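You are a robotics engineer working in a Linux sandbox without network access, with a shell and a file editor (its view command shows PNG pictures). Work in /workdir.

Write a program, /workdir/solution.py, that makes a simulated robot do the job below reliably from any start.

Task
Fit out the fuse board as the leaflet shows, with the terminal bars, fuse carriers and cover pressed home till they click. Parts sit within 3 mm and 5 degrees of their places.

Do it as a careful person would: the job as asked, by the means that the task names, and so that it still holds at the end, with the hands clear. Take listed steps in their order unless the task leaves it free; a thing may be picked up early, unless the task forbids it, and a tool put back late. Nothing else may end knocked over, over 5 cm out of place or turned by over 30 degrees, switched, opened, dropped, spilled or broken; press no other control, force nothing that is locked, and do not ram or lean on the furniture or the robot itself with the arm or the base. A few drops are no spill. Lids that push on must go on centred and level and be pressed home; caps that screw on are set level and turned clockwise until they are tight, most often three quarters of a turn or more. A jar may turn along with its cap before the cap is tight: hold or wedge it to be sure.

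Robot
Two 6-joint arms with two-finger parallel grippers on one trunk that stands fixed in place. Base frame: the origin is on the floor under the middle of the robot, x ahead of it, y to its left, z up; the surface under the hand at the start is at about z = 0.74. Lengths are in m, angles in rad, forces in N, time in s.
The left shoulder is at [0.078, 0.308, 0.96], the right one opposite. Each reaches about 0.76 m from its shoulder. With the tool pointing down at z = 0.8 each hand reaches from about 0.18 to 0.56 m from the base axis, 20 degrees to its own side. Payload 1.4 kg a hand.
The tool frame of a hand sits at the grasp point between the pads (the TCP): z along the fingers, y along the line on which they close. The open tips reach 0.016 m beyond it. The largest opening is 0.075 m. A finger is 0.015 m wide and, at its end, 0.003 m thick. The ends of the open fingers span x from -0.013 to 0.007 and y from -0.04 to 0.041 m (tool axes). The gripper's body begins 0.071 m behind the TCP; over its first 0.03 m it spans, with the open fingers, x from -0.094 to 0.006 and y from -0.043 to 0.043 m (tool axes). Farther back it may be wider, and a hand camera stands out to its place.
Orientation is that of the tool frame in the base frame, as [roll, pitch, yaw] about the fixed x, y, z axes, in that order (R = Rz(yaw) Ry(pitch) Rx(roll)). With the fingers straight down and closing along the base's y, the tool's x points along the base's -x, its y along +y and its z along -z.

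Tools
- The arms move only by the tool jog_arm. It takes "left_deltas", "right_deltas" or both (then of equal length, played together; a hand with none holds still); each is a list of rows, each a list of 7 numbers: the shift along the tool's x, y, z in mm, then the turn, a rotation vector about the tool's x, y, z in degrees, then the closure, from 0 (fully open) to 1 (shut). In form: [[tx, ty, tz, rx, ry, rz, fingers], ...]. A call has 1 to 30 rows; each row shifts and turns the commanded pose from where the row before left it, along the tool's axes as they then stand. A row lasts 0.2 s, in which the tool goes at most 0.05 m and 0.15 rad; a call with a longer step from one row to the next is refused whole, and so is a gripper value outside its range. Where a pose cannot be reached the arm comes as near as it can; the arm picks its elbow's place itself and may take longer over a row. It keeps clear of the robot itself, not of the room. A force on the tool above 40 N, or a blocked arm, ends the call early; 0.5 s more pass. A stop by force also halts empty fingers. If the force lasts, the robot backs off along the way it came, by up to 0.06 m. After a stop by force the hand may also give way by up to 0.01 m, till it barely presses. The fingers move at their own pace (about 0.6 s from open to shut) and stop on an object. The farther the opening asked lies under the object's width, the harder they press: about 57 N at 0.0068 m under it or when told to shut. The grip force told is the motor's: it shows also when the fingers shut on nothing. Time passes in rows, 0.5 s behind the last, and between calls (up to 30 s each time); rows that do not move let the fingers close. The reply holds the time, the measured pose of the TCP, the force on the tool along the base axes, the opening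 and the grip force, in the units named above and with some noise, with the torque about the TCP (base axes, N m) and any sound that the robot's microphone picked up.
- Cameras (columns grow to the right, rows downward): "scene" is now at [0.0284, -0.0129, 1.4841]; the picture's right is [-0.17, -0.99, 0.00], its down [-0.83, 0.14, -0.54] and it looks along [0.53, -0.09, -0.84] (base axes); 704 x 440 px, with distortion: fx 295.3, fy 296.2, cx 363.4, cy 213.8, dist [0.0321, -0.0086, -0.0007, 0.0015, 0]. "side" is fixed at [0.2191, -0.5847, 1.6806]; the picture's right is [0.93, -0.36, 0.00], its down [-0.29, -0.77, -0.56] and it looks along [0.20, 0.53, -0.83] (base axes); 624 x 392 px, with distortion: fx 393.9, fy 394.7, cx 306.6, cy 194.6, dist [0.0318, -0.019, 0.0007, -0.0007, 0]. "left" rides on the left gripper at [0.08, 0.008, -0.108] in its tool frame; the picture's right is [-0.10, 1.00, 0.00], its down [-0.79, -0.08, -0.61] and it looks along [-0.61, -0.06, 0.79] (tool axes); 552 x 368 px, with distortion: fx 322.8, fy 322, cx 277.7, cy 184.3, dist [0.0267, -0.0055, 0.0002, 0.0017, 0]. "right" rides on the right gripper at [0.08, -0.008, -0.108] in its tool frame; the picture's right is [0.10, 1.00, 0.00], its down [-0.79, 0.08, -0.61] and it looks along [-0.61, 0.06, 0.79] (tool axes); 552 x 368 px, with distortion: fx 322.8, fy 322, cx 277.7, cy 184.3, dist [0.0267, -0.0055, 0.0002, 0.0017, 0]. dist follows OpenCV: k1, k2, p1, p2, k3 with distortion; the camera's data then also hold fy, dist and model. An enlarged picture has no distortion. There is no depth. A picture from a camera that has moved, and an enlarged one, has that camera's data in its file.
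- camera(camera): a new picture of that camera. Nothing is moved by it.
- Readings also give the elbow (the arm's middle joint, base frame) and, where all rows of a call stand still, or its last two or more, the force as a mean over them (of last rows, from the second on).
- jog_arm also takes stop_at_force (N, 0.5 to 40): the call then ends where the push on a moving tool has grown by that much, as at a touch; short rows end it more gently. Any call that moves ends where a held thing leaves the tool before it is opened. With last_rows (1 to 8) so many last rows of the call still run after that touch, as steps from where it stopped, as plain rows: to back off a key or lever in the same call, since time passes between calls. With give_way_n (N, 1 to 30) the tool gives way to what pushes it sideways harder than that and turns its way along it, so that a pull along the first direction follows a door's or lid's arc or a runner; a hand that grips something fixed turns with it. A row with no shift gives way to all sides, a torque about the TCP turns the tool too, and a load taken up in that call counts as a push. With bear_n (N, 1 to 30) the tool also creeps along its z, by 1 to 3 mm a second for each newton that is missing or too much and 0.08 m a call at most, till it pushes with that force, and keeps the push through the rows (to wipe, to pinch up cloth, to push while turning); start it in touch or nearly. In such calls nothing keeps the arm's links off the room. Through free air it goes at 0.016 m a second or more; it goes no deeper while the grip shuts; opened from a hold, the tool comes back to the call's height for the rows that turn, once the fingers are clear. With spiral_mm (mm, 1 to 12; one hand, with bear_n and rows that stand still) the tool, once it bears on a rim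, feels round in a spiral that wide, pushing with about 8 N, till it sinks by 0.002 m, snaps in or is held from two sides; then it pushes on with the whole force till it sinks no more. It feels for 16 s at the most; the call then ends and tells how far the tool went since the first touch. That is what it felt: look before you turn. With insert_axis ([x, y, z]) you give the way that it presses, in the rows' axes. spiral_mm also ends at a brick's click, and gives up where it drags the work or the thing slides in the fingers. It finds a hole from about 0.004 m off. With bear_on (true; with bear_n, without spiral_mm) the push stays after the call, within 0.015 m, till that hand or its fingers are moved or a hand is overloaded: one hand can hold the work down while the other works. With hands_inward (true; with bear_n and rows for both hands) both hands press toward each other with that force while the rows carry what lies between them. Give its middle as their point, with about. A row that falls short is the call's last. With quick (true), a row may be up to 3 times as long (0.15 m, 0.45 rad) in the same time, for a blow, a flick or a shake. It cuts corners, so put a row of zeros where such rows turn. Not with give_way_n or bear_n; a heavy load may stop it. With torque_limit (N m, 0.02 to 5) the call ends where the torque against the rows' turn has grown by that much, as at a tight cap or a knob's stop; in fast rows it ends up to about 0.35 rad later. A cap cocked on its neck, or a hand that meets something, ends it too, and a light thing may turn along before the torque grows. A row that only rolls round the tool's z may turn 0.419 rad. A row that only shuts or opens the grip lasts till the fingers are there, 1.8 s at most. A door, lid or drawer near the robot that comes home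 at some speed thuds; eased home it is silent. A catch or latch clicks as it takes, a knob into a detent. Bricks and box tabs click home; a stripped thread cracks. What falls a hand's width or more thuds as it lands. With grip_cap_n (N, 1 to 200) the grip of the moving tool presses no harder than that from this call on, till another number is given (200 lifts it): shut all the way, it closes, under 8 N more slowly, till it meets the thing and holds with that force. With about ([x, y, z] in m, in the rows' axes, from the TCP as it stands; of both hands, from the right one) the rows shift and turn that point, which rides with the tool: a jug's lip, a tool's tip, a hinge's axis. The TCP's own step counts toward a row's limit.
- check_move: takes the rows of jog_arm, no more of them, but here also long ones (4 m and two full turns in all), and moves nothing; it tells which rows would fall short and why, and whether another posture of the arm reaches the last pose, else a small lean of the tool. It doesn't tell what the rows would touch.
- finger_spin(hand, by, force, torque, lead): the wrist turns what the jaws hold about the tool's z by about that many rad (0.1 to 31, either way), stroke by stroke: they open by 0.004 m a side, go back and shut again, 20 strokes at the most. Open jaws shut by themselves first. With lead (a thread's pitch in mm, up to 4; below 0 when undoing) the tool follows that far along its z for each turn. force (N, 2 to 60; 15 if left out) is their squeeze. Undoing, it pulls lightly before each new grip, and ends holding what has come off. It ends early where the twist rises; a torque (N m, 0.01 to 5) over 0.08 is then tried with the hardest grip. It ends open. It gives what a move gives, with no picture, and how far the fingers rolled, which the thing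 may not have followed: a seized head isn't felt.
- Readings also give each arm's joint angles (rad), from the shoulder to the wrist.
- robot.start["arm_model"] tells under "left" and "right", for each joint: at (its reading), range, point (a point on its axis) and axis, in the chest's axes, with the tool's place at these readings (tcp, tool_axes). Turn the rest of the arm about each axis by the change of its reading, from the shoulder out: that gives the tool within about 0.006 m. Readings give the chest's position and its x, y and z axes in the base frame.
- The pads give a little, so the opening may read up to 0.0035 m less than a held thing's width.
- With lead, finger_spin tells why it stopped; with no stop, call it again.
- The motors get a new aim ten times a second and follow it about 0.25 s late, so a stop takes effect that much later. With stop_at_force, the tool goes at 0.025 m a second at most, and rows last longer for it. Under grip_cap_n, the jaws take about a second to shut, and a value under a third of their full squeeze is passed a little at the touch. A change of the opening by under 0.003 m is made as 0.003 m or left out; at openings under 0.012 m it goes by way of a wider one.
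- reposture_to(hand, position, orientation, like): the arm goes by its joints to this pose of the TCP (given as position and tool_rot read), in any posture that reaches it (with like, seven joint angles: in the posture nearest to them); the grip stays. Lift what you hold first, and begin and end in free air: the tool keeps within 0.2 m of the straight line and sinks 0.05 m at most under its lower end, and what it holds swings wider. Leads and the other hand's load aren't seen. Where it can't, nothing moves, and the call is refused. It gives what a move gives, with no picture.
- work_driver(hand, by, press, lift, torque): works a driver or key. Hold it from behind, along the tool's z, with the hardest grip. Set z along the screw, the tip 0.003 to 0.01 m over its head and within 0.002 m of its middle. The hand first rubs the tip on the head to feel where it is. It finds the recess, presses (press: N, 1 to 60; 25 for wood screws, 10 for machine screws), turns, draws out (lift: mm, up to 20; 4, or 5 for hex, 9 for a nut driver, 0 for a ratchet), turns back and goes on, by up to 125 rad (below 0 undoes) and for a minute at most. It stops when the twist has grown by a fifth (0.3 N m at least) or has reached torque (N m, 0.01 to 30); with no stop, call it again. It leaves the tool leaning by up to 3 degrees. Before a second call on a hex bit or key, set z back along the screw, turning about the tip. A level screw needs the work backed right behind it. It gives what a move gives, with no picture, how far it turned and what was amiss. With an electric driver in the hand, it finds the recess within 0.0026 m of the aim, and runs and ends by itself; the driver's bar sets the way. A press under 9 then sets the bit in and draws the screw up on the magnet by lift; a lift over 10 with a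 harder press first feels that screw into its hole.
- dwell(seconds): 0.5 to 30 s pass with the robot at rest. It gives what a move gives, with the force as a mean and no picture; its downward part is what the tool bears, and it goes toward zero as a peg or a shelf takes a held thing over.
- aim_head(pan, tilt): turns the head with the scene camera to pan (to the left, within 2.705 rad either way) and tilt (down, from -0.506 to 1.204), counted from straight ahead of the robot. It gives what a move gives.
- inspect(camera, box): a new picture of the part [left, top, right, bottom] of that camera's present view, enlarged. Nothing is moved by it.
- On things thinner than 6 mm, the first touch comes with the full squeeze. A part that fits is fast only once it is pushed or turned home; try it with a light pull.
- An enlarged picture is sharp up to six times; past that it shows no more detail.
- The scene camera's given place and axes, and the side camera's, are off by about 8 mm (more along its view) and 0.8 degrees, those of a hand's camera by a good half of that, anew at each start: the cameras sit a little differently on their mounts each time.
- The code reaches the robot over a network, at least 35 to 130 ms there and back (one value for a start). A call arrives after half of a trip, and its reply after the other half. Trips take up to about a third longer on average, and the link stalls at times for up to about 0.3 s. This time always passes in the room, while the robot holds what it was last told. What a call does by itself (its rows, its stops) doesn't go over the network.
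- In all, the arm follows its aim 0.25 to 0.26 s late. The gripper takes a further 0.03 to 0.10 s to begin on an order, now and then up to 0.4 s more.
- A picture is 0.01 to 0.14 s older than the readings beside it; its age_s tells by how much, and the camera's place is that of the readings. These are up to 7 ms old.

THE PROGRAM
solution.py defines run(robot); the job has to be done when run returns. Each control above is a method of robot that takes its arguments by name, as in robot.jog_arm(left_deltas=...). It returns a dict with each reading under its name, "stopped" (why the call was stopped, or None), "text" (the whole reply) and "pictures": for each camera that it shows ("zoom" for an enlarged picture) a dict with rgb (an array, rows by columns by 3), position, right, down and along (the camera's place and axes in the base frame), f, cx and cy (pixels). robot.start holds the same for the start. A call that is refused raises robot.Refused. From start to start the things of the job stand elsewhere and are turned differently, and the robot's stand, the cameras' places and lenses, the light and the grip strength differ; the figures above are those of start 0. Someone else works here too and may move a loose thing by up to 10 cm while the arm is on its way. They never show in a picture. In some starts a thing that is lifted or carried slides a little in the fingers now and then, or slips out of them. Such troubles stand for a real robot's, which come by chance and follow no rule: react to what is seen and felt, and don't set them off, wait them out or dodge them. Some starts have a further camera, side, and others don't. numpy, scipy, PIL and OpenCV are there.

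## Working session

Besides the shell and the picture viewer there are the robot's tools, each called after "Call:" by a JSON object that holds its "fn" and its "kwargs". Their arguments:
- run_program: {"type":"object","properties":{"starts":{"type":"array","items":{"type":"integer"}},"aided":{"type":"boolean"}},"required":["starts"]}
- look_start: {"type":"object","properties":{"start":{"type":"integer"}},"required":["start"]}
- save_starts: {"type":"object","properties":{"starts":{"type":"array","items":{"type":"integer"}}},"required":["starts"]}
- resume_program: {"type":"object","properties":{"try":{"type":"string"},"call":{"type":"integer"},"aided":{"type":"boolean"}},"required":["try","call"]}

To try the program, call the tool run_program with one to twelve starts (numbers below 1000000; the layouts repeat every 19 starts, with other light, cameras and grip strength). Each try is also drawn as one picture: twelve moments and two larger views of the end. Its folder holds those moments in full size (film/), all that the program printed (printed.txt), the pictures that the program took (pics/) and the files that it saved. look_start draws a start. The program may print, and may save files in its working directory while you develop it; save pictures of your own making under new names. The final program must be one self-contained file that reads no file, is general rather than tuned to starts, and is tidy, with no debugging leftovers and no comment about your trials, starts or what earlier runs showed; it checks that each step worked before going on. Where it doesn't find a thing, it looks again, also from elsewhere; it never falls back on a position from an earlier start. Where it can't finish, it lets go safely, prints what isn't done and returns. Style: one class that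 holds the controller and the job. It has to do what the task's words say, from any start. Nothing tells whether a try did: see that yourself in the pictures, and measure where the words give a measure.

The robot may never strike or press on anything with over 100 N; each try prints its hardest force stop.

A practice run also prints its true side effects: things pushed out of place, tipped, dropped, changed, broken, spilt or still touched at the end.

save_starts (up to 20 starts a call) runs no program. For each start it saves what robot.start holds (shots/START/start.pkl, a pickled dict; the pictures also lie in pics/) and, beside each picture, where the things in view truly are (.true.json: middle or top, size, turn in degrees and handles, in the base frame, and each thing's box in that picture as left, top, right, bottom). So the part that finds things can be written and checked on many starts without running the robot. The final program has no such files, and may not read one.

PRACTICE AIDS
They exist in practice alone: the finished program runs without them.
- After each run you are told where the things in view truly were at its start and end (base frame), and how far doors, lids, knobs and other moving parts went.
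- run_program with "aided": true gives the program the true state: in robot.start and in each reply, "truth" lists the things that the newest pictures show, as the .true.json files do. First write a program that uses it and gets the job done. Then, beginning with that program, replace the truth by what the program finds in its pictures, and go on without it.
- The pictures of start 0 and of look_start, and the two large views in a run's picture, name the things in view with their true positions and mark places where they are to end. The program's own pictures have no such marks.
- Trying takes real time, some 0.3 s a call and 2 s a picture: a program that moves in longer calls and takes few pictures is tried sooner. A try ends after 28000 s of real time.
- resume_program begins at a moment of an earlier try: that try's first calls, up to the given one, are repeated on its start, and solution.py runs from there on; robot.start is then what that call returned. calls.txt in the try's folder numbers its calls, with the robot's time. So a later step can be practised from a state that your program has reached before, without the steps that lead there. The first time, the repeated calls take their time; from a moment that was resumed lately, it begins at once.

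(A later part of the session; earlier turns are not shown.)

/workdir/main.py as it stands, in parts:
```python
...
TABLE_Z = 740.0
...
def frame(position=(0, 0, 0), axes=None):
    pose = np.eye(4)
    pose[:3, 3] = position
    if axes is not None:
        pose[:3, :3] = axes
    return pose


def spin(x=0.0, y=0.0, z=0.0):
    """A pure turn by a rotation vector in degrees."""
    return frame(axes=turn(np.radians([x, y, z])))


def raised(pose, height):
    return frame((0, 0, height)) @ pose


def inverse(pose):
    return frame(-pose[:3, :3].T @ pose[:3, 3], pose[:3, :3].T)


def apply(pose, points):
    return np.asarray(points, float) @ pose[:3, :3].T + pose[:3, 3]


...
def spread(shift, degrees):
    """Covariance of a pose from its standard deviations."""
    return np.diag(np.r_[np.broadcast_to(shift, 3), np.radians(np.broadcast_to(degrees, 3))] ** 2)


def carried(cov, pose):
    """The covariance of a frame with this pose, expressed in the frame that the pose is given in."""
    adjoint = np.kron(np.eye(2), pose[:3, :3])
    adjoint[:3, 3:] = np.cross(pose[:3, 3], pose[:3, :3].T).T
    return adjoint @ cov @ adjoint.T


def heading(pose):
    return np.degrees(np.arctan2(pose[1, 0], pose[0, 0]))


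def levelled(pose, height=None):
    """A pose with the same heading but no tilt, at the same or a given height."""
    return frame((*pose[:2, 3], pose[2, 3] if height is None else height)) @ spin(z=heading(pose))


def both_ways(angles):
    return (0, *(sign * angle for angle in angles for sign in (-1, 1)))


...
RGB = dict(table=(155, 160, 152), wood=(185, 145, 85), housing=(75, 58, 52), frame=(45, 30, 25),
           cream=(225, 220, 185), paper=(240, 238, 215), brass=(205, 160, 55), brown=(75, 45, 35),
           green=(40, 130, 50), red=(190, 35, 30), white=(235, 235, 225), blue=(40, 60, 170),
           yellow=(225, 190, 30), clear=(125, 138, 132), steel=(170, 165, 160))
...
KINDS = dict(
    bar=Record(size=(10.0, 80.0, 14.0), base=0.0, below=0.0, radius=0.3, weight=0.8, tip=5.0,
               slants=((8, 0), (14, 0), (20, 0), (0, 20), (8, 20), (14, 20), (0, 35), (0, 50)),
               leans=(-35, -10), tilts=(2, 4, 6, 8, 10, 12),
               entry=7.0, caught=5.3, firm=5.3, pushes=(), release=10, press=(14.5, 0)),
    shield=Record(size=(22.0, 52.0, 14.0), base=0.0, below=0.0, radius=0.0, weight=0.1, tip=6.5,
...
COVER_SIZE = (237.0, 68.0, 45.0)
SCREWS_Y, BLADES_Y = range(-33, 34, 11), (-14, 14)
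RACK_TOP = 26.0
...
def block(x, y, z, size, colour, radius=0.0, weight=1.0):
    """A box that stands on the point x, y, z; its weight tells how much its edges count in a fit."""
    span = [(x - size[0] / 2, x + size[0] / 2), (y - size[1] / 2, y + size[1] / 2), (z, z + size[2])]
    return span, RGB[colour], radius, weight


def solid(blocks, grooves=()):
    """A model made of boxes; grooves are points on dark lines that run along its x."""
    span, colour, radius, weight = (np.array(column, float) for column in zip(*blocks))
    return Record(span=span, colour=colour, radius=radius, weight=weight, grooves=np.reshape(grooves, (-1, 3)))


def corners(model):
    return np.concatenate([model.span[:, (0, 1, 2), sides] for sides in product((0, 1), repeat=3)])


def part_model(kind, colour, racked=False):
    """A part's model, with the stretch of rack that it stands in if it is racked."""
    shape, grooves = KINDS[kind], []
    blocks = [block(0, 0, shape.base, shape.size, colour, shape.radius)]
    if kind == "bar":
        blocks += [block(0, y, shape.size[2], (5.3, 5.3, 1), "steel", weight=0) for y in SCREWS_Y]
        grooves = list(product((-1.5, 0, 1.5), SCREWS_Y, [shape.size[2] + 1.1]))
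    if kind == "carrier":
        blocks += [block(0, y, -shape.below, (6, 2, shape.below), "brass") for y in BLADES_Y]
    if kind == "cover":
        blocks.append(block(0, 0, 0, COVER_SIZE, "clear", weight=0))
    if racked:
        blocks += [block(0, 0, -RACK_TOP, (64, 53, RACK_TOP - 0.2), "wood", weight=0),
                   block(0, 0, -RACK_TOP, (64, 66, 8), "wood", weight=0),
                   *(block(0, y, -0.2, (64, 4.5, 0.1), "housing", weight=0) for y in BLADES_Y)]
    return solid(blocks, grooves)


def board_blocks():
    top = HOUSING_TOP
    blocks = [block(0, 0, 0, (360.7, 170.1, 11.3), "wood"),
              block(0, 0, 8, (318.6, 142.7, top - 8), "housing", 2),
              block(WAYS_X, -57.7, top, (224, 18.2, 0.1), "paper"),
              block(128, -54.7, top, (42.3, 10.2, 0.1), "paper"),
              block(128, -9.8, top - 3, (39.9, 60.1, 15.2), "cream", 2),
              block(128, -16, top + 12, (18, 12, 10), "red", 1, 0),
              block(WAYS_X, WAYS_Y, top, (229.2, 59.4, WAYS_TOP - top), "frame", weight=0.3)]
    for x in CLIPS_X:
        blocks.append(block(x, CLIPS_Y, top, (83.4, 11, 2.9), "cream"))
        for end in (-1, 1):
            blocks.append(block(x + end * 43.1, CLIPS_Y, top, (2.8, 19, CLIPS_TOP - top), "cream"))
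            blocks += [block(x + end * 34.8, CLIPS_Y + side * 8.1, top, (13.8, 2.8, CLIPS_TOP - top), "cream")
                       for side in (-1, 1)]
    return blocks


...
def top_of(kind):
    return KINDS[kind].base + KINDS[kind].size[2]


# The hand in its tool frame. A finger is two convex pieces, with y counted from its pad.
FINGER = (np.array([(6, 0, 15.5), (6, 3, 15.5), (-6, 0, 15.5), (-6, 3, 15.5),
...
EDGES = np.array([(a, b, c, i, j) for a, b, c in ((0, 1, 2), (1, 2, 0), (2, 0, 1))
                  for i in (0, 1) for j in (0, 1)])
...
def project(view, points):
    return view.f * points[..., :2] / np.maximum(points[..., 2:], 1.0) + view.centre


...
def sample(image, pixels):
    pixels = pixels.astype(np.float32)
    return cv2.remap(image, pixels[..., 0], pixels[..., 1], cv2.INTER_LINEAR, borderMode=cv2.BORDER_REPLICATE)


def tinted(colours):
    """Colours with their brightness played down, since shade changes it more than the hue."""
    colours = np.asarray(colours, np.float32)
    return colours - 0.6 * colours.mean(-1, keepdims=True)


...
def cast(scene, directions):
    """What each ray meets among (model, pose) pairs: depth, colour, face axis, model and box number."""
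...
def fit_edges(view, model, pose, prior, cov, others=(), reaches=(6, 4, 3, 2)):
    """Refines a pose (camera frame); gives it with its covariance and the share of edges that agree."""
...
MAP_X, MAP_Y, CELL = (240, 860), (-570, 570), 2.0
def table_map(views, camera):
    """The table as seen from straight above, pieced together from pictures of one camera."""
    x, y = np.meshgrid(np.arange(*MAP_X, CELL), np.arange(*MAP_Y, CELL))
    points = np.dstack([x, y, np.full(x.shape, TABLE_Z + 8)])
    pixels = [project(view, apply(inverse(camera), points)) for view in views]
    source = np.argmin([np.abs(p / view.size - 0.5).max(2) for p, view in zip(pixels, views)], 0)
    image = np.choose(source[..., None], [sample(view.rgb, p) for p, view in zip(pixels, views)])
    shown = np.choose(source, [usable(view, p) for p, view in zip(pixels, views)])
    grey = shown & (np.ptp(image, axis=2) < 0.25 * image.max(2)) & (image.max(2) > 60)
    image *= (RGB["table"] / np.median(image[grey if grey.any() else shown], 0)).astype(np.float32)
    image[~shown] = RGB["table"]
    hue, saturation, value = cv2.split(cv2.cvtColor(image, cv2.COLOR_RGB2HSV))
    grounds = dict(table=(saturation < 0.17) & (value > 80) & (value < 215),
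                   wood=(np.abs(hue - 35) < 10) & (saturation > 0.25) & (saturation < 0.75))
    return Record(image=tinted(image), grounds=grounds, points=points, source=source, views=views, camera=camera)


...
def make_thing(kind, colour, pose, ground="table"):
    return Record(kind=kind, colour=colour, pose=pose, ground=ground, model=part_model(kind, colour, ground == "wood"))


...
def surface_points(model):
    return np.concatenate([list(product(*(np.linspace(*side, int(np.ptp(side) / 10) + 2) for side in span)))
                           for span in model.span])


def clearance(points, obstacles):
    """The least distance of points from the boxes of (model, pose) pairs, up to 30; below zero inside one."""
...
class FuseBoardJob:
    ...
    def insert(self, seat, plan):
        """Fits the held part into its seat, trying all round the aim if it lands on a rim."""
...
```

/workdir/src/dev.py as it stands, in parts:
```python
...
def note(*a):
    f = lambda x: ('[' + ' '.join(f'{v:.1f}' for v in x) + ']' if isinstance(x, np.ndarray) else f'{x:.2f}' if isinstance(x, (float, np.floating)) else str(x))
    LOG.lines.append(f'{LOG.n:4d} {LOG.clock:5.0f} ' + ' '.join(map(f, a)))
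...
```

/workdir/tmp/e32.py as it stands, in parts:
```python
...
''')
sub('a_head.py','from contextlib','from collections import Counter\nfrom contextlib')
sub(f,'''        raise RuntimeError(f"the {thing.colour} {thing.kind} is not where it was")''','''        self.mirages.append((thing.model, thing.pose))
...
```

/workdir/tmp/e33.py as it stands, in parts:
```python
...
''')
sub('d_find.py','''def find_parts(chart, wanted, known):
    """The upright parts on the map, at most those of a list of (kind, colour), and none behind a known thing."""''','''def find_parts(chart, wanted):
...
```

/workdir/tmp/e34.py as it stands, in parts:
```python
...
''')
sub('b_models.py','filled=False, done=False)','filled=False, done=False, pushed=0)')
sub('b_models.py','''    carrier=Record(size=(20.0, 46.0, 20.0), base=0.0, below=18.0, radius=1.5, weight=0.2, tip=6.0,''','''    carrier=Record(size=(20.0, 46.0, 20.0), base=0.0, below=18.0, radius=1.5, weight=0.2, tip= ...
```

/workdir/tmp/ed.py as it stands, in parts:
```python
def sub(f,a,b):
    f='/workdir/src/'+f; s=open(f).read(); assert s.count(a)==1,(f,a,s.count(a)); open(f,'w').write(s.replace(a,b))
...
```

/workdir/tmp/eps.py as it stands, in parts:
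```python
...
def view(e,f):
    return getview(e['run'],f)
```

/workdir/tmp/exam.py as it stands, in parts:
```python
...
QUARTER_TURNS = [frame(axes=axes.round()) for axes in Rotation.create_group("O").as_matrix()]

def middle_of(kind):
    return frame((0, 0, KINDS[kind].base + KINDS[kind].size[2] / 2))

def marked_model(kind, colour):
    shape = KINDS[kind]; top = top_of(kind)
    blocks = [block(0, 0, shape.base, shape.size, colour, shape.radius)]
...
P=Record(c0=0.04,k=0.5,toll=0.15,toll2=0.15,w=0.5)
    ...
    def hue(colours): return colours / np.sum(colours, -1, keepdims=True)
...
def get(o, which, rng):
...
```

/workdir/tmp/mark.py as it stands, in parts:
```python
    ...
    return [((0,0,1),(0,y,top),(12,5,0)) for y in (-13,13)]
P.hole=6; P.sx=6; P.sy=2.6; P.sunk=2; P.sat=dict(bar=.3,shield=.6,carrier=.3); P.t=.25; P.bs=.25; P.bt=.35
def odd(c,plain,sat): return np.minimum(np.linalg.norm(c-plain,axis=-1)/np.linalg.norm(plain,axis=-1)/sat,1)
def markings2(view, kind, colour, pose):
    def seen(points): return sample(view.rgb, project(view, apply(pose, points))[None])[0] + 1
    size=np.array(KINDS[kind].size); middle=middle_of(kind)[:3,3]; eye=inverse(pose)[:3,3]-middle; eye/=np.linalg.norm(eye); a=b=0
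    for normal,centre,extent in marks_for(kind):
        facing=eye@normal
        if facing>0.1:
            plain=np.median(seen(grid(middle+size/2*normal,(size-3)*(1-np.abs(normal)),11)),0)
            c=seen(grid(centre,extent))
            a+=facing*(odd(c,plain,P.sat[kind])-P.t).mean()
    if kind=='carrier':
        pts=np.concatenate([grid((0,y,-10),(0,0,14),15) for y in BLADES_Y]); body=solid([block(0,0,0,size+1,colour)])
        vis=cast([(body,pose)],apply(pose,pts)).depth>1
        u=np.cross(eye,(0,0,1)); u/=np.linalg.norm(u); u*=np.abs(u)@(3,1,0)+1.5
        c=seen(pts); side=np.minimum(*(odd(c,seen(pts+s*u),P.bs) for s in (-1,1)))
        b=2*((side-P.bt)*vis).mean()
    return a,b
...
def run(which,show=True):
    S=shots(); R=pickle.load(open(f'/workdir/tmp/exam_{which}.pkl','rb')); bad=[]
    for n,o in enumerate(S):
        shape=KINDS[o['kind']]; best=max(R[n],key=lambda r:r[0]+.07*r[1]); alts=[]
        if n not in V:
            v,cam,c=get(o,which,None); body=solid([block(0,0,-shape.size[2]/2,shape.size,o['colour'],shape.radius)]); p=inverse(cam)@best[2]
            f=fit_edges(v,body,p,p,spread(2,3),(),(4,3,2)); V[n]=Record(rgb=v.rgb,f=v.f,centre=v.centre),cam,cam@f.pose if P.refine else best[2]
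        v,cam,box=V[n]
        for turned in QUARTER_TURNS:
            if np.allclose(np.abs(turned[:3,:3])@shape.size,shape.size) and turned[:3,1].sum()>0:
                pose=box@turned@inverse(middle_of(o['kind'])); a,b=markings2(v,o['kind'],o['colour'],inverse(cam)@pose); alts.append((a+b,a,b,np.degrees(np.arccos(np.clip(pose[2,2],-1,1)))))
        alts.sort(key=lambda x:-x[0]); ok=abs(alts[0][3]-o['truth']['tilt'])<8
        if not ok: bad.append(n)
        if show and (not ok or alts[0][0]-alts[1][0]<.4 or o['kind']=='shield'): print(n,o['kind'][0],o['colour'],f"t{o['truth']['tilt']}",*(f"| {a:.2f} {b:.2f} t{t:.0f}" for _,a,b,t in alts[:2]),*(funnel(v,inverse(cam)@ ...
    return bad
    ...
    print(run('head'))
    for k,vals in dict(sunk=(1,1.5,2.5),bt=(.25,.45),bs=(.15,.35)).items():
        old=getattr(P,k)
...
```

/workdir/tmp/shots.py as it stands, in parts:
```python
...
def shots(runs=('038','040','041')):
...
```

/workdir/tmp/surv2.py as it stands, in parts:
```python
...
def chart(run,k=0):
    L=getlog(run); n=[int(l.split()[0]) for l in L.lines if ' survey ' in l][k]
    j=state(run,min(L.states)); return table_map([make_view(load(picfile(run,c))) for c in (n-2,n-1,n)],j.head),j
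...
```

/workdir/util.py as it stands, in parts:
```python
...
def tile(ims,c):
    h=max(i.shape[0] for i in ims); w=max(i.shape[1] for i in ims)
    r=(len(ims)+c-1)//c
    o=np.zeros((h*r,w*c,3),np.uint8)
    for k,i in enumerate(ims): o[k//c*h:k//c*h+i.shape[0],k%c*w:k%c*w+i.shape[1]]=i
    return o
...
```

```bash
cd /workdir/tmp; python3 - <<'E'
s=open('mark.py').read()
s=s.replace("a+=facing*(odd(c,plain,P.sat[kind])-P.t).mean()","""e=odd(c,plain,P.sat[kind])
            if kind=='carrier':
                ink=0 if colour in ('white','yellow') else 255
                e=np.clip(((c-plain)/(ink-plain+.01)).min(1)/P.ink,0,1) if P.mode==0 else e*(c[:,2]>P.nb*c[:,0]*min(1,plain[2]/plain[0])) if P.mode==1 else np.clip(((c-plain)/(ink-plain+.01)).min(1)/P.ink,0,1)*(c[:,2]>P.nb*c[:,0]*min(1,plain[2]/plain[0]))
                a+=P.lw*facing*(e-P.lt).mean()
            else: a+=facing*(e-P.t).mean()""")
s=s.replace("P.hole=6;","P.mode=2;P.ink=.15;P.nb=.8;P.lw=2;P.lt=.15;P.hole=6;")
s=s.replace("p,p,spread(2,3)","p,p,carried(spread(2,(.1,.1,3) if best[1] else 3),frame(axes=best[2][:3,:3].T))")
s=s.replace(" or o['kind']=='shield'): print"," or 0): print").replace("<.4 ","<(.6 if o['kind']=='carrier' else .2) ")
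s=s.replace("dict(sunk=(1,1.5,2.5),bt=(.25,.45),bs=(.15,.35))","dict(mode=(0,1),ink=(.1,.25),nb=(.7,.9),lw=(1,3))")
open('mark.py','w').write(s)
E
python3 mark.py 1
```

```text
2 s white t0 | 1.09 0.00 t180 | 1.02 0.00 t0 [ 0.76 52.44 22.62  0.74] 0.86 XXX
6 s white t90 | 0.34 0.00 t90 | 0.18 0.00 t90 [ 4.28 68.67  9.24  0.67] 0.61 
7 s blue t0 | 0.95 0.00 t180 | 0.86 0.00 t0 [ 0.77 51.68 22.7   0.74] 0.79 XXX
11 c blue t0 | 0.90 -0.07 t0 | 0.00 0.43 t90 
16 s green t0 | 1.23 0.00 t0 | 1.21 0.00 t180 [ 0.77 61.87 24.49  0.81] 0.88 
30 c white t0 | 1.35 0.00 t0 | 0.07 0.74 t90 
35 s blue t90 | 0.00 0.00 t90 | 0.00 0.00 t90 [ 0.42 71.64 22.21  0.25] 0.07 
45 c yellow t0 | 0.28 0.09 t0 | -0.18 0.01 t90 
[2, 7]
mode 0 [2, 7]
mode 1 [2, 7, 12]
ink 0.1 [2, 7]
ink 0.25 [2, 7]
nb 0.7 [2, 7]
nb 0.9 [2, 7, 30]
lw 1 [2, 7, 11, 30]
lw 3 [2, 7]
```

```bash
cd /workdir; grep -h "gripped" runs/03[135]*/notes.txt runs/042*/notes.txt | awk '{print int($NF*2)/2}' | sort -n | uniq -c | awk '{printf "%s:%s ",$2,$1}'; echo
cp -r src tmp/src_before_recovery
cat > src/d_more.py <<'E'

# ---------------------------------------------------------------- parts that have fallen

def hue_gaps(colours, colour):
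    """The angles by which colours, in whatever shade, differ from this one and from the nearest ground's."""
    lengths = np.linalg.norm(colours, axis=-1) + 1
    own, *grounds = (np.arccos(np.minimum(colours @ (other / np.linalg.norm(other)) / lengths, 1))
                     for other in np.float32([colour, RGB["table"], RGB["wood"]]))
    return own, np.minimum(*grounds)


def patches(chart, colour, count):
    """The middles of the largest patches of a colour on the map."""
    own, ground = hue_gaps(chart.rgb, RGB[colour])
    mask = (own < 0.12) & (chart.rgb.min(2) > 190) if colour == "white" else own < np.minimum(ground, 0.35)
    mask = cv2.morphologyEx(mask.astype(np.uint8), cv2.MORPH_CLOSE, np.ones((3, 3)))
    _, _, stats, middles = cv2.connectedComponentsWithStats(cv2.morphologyEx(mask, cv2.MORPH_OPEN, np.ones((3, 3))))
    return [chart.points[int(middles[n, 1]), int(middles[n, 0])] for n in 1 + np.argsort(-stats[1:, 4])
            if 150 < stats[n, 4] * CELL ** 2 < 5000][:count]


def wire_scores(view, image, half, axes, middles, gap):
    """How well the edges of a box show, for many poses (camera frame); the image's last layer marks its hue."""
    a, b, c, i, j = EDGES.T
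    unit, depths = np.eye(3), middles[:, 2:]
    centres = ((2 * i - 1) * half[b])[:, None] * unit[b] + ((2 * j - 1) * half[c])[:, None] * unit[c]
    ends = (centres + end * (half[a] - 1.5)[:, None] * unit[a] for end in (-1, 1))
    first, last = (np.float32(project(view, end @ axes.transpose(0, 2, 1) + middles[:, None])) for end in ends)
    eye = -np.einsum("nij,ni->nj", axes, middles)
    widths = np.array([(eye[:, n] * (2 * side - 1) - half[n]) * 2 * half[across] / depths
                       for n, side, across in ((b, i, c), (c, j, b))])
    length = np.linalg.norm(last - first, axis=2) + 1e-3
    normal = (last - first)[..., ::-1] * np.float32((-1, 1)) / length[..., None]
    outward = np.sign((normal * (first - project(view, middles)[:, None])).sum(2))
    normal *= np.float32(outward * gap * view.f / depths)[..., None]
    line = first[:, :, None] + (last - first)[:, :, None] * np.linspace(0.05, 0.95, 6, dtype=np.float32)[:, None]
    inner, outer = (sample(image, (line + side * normal[:, :, None]).reshape(-1, 72, 2)).reshape(-1, 12, 6, 4)
                    for side in (-1, 1))
    change = np.abs(inner - outer)[..., :3].sum(3) / (inner + outer + 20)[..., :3].sum(3)
    change *= inner[..., 3] / (change + 0.04)
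    rim = (change * (1 - 0.5 * outer[..., 3])).mean(2) - 0.15
    crease = ((change * outer[..., 3]).mean(2) - 0.15) * np.clip(widths.min(0) / 8 - 0.125, 0, 0.5)
    return (length * depths / view.f * np.choose((widths > 0).sum(0), (0, rim, crease))).sum(1) / (4 * half.sum())


def find_box(view, camera, kind, point):
    """Particle search for a part's body near a point: a score, whether it lies flat, and the pose of its middle."""
    rng, eye, shape = np.random.default_rng(0), inverse(camera), KINDS[kind]
    colour = np.median(sample(view.rgb, project(view, apply(eye, point + rng.normal(0, 3, (1, 200, 3)))))[0], 0)
    own, ground = hue_gaps(view.rgb, colour)
    alike = np.clip(1 + (ground - 0.5 * own) / 0.07, 0, 1) * np.clip((0.55 - own) / 0.15, 0, 1)
    image, half = np.float32(np.dstack([view.rgb, alike * view.free])), np.array(shape.size) / 2 - 0.3 * shape.radius
    flat, middles = np.arange(1600) < 400, np.tile(point, (1600, 1))
    lying = Rotation.from_rotvec(np.outer(rng.uniform(0, 7, 400), (0, 0, 1))).as_matrix()
    axes = np.r_[lying @ rng.choice(QUARTER_TURNS, 400)[:, :3, :3], Rotation.random(1200, 0).as_matrix()]
    for gap in np.geomspace(4, 1, 22):
        tries = 6000 // len(flat)
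        axes, middles, flat = (np.repeat(column, tries, 0) for column in (axes, middles, flat))
        twists = gap * rng.normal(0, 1, (len(flat), 6)) * rng.uniform(0.1, 0.9, (len(flat), 1))
        twists[::tries], twists[flat, 3:5] = 0, 0
        axes, middles = Rotation.from_rotvec(0.05 * twists[:, 3:]).as_matrix() @ axes, middles + twists[:, :3]
        score = (wire_scores(view, image, half, eye[:3, :3] @ axes, apply(eye, middles), gap)
                 - ((middles - point)[:, 2] / 150) ** 2 + 0.07 * flat)
        best = score.reshape(-1, tries).argmax(1) + np.arange(0, len(flat), tries)
        best = best[np.argsort(-score[best])]
        best = np.concatenate([group[:int(0.83 * len(group)) + 1] for group in (best[flat[best]], best[~flat[best]])])
        axes, middles, flat, score = axes[best], middles[best], flat[best], score[best]
    return score.max(), flat[score.argmax()], frame(middles[score.argmax()], axes[score.argmax()])


def markings(view, kind, colour, pose):
    """How much speaks for this pose (camera frame) of a part, among those that fill the same box.

    A bar has screws on top and holes in its sides, a shield has funnels round the holes in its top,
    and a carrier has print on top and blades below.
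    """
    def grid(centre, size):
        steps = (np.linspace(-side / 2, side / 2, int(4 * side) + 1) for side in size)
        return np.stack(np.meshgrid(*steps), -1).reshape(int(4 * size[1]) + 1, -1, 3) + centre

    def seen(points):
        return sample(view.rgb, project(view, apply(pose, points))) + 1

    def odd(colours, plain):
        return np.linalg.norm(colours - plain, axis=-1) / np.linalg.norm(plain, axis=-1)

    eye, top, score = inverse(pose @ middle_of(kind))[:3, 3], top_of(kind), 0.0
    eye /= np.linalg.norm(eye)
    if kind == "bar":
        for y in SCREWS_Y[1:]:
            (screw, beside), (hole, solid_side) = ([seen(grid((x, y + shift, z), size)).mean((0, 1)) for shift in (0, -5.5)]
                                                   for x, z, size in ((0, top + 0.5, (3, 3, 0)), (5 * np.sign(eye[0]), 6.5, (0, 2, 3))))
            score += max(eye[2], 0) * (np.clip(5 * (screw - beside)[2] / beside[0], 0, 1) - 0.4) / 3
            score += abs(eye[0]) * (np.clip(2.5 * (1 - hole.sum() / solid_side.sum()), 0, 1) - 0.4) / 3
        return score
    for y in BLADES_Y:
        face = seen(grid((0, y, top * (eye[2] > 0)), (14, 11, 0)))
        plain = np.median(face, (0, 1))
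        if kind == "shield":
            change = odd(face, plain)
            hole = cv2.dilate((change > change.max() / 2).astype(np.uint8), np.ones((9, 9)))
            score += eye[2] * (np.clip(20 * ((change > 0.07) & (hole == 0)).mean(), 0, 1) - 0.4)
            continue
        inked = ((face - plain) / ((0 if colour in ("white", "yellow") else 256) - plain)).min(2)
        inked *= face[..., 2] > 0.8 * face[..., 0] * min(1, plain[2] / plain[0])
        score += 4 * max(eye[2], 0) * (np.clip(inked / 0.15, 0, 1).mean() - 0.09)
        blade, aside = grid((0, y, -10), (0, 0, 14)), np.cross(eye, (0, 0, 1)) / np.hypot(*eye[:2])
        aside *= np.abs(aside) @ (3, 1, 0) + 1.5
        apart = np.minimum(*(odd(seen(blade), seen(blade + side * aside)) for side in (-1, 1)))[0]
        shown = cast([(body_model(kind, colour), pose)], apply(pose, blade[0])).depth > 1
        score += (shown * (np.minimum(apart / 0.25, 1) - 0.35)).mean()
    return score


def examine(view, camera, kind, colour, point, around):
    """The part that may lie near this point in any way at all, with a score."""
    (score, flat, box), size, poses = find_box(view, camera, kind, point), np.array(KINDS[kind].size), []
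    for angle in (0, 180, 90, 270) if abs(size[0] - size[2]) < 5 else (0, 180):
        pose = box @ spin(y=angle) @ inverse(middle_of(kind))
        lie, prior = lie_of(pose), inverse(camera) @ pose
        fit = fit_edges(view, turned_model(body_model(kind, colour), lie), prior @ lie, prior @ lie,
                        spread(2, (1.5, 1.5, 3) if flat else 3), reaches=(4, 3, 2))
        poses.append((markings(view, kind, colour, fit.pose @ inverse(lie)), camera @ fit.pose @ inverse(lie)))
    note('examined', kind, colour, point, score, flat, *(f'| {s:.2f} t{np.degrees(np.arccos(p[2, 2])):.0f}' for s, p in poses)) #DEV
    pose = max(poses, key=lambda pair: pair[0])[1]
    pose, body = levelled(pose) if flat else pose, surface_points(body_model(kind, colour))
    towards = camera[:3, 3] - pose[:3, 3]
    lowest = apply(pose, corners(part_model(kind, colour)))[:, 2].min()
    for height in np.arange(0, 70, 1.5):
        rested = frame(towards / towards[2] * (TABLE_Z + height - lowest)) @ pose
        if clearance(apply(rested, body), around) > -2.5:
            break
    thing = make_thing(kind, colour, raised(rested, 1.5 * (height > 0)))
    thing.score, thing.flat, thing.handled = score, flat, True
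    thing.doubt = spread((4, 4, 2 + 2 * (height > 0)), (0.3, 0.3, 5)) if flat else spread(4, 4)
    return thing

E
mv src/d_more.py src/d_gone.py
cat > tmp/e38.py <<'E'
from ed import *
block('a_head.py','def levelled(','def both_ways','''def lie_of(pose):
    """The least quarter turn that brings a pose's z nearest to upright."""
    return max(QUARTER_TURNS, key=lambda lie: pose[2, :3] @ lie[:3, 2] + 1e-3 * np.trace(lie))


def levelled(pose, height=None):
    """A pose with the same heading but lying flat, at the same or a given height."""
    lie = lie_of(pose)
    return frame((*pose[:2, 3], pose[2, 3] if height is None else height)) @ spin(z=heading(pose @ lie)) @ lie.T


''')
sub('a_head.py','''def raised(''','''QUARTER_TURNS = np.array([frame(axes=axes.round()) for axes in Rotation.create_group("O").as_matrix()])


def raised(''')
block('b_models.py','def part_model(','def board_blocks','''def turned_model(model, lie):
    """A model as it is given in a frame that is turned against its own by quarter turns."""
    span = np.sort(np.einsum("ji,njk->nik", lie[:3, :3], model.span), 2)
    return Record(**{**vars(model), "span": span, "grooves": model.grooves if lie[2, 2] else model.grooves[:0]})


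def body_model(kind, colour):
    shape = KINDS[kind]
    return solid([block(0, 0, shape.base, shape.size, colour, shape.radius)])


def rack_blocks():
    """The stretch of the rack that a carrier stands in, in the carrier's frame."""
    return [block(0, 0, -RACK_TOP, (64, 53, RACK_TOP - 0.2), "wood", weight=0),
            block(0, 0, -RACK_TOP, (64, 66, 8), "wood", weight=0),
            *(block(0, y, -0.2, (64, 4.5, 0.1), "housing", weight=0) for y in BLADES_Y)]


def part_model(kind, colour, racked=False):
    shape, grooves = KINDS[kind], []
    blocks = [block(0, 0, shape.base, shape.size, colour, shape.radius)]
    if kind == "bar":
        blocks += [block(0, y, shape.size[2], (5.3, 5.3, 1), "steel", weight=0) for y in SCREWS_Y]
        grooves = list(product((-1.5, 0, 1.5), SCREWS_Y, [shape.size[2] + 1.1]))
    if kind == "carrier":
        blocks += [block(0, y, -shape.below, (6, 2, shape.below), "brass") for y in BLADES_Y]
    if kind == "cover":
        blocks.append(block(0, 0, 0, COVER_SIZE, "clear", weight=0))
    return solid(blocks + rack_blocks() * racked, grooves)


''')
sub('b_models.py','if lie[2, 2] else','if lie[2, 2] > 0 else')
sub('b_models.py','''# The hand in its tool frame.''','''def middle_of(kind):
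    return frame((0, 0, top_of(kind) - KINDS[kind].size[2] / 2))


# The hand in its tool frame.''')
sub('d_find.py','''    return Record(image=tinted(image), grounds=grounds, points=points, source=source, views=views, camera=camera)''','''    return Record(rgb=image, image=tinted(image), grounds=grounds, points=points, source=source,
                  views=views, camera=camera)''')
sub('d_find.py','''    return Record(kind=kind, colour=colour, pose=pose, ground=ground, model=part_model(kind, colour, ground == "wood"))''','''    """A loose part. One that has been handled may have fallen over; the doubt is that of its pose."""
    return Record(kind=kind, colour=colour, pose=pose, ground=ground, model=part_model(kind, colour, ground == "wood"),
                  flat=True, handled=False, doubt=spread((3, 3, 1), (0.3, 0.3, 5)))''')
E
cd tmp; python3 e38.py; cd ..; python3 build.py; cat > tmp/t_ex.py <<'E'
import sys,time; sys.path.insert(0,'/workdir'); sys.path.insert(0,'/workdir/tmp')
import main; main.note=lambda *a: NOTES.append(a); NOTES=[]
from exam import get, shots
from shots import *
S=shots(); which=sys.argv[1]; bad=[]; sc=[]; t0=time.time()
for n in (map(int,sys.argv[2:]) if len(sys.argv)>2 else range(len(S))):
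    o=S[n]
    if which not in o: continue
    v,cam,c=get(o,which,None); t=main.examine(v,cam,o['kind'],o['colour'],c,[])
    tilt=np.degrees(np.arccos(np.clip(t.pose[2,2],-1,1))); ok=abs(tilt-o['truth']['tilt'])<8
    m=sorted((float(x.split()[1]) for x in NOTES[-1][6:]),reverse=True); sc.append(t.score)
    if not ok or m[0]-m[1]<.4 or len(sys.argv)>2: print(n,o['kind'][0],o['colour'],o['truth']['tilt'],f'{t.score:.2f}',t.flat,*NOTES[-1][6:],'' if ok else 'XXX')
print(np.percentile(sc,[0,10,50,100]).round(2),time.time()-t0)
E
python3 tmp/t_ex.py head & python3 tmp/t_ex.py hand > tmp/o.txt; wait; echo HAND; cat tmp/o.txt
```

```text
0:3 8.5:6 9:54 9.5:4 18.5:4 19:86 20.5:22 21:65 21.5:1 59:12 59.5:8 
11 c blue 0 0.78 True | -0.72 t91 | 0.88 t89 | 0.16 t179 | 1.18 t1 
35 s blue 90 0.59 True | 0.07 t90 | -0.07 t90 
38 s white 0 0.39 True | -0.14 t179 | 0.12 t1 
[0.31 0.39 0.63 0.78] 50.950204610824585
HAND
9 c red 41 0.32 True | 0.31 t180 | -0.21 t0 | -0.13 t90 | -0.35 t90 XXX
14 c white 41 0.32 True | 0.54 t1 | -0.37 t180 | 0.64 t90 | -0.02 t90 XXX
26 c white 41 0.35 False | 0.49 t55 | -0.28 t125 | 0.73 t71 | -0.39 t110 XXX
28 c red 0 0.38 False | 0.37 t155 | 1.00 t25 | -0.47 t104 | -0.49 t77 XXX
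29 c yellow 90 0.40 True | -0.46 t0 | -0.43 t180 | -0.06 t90 | 0.24 t90 
40 c green 41 0.30 False | 0.56 t93 | -0.13 t88 | 0.51 t41 | 0.12 t139 XXX
43 c blue 41 0.34 False | -0.37 t138 | 0.78 t43 | -0.20 t83 | 0.45 t97 
45 c yellow 0 0.34 False | 0.25 t35 | 0.03 t145 | -0.41 t66 | -0.01 t115 XXX
[0.28 0.32 0.52 0.75] 50.26000666618347
```

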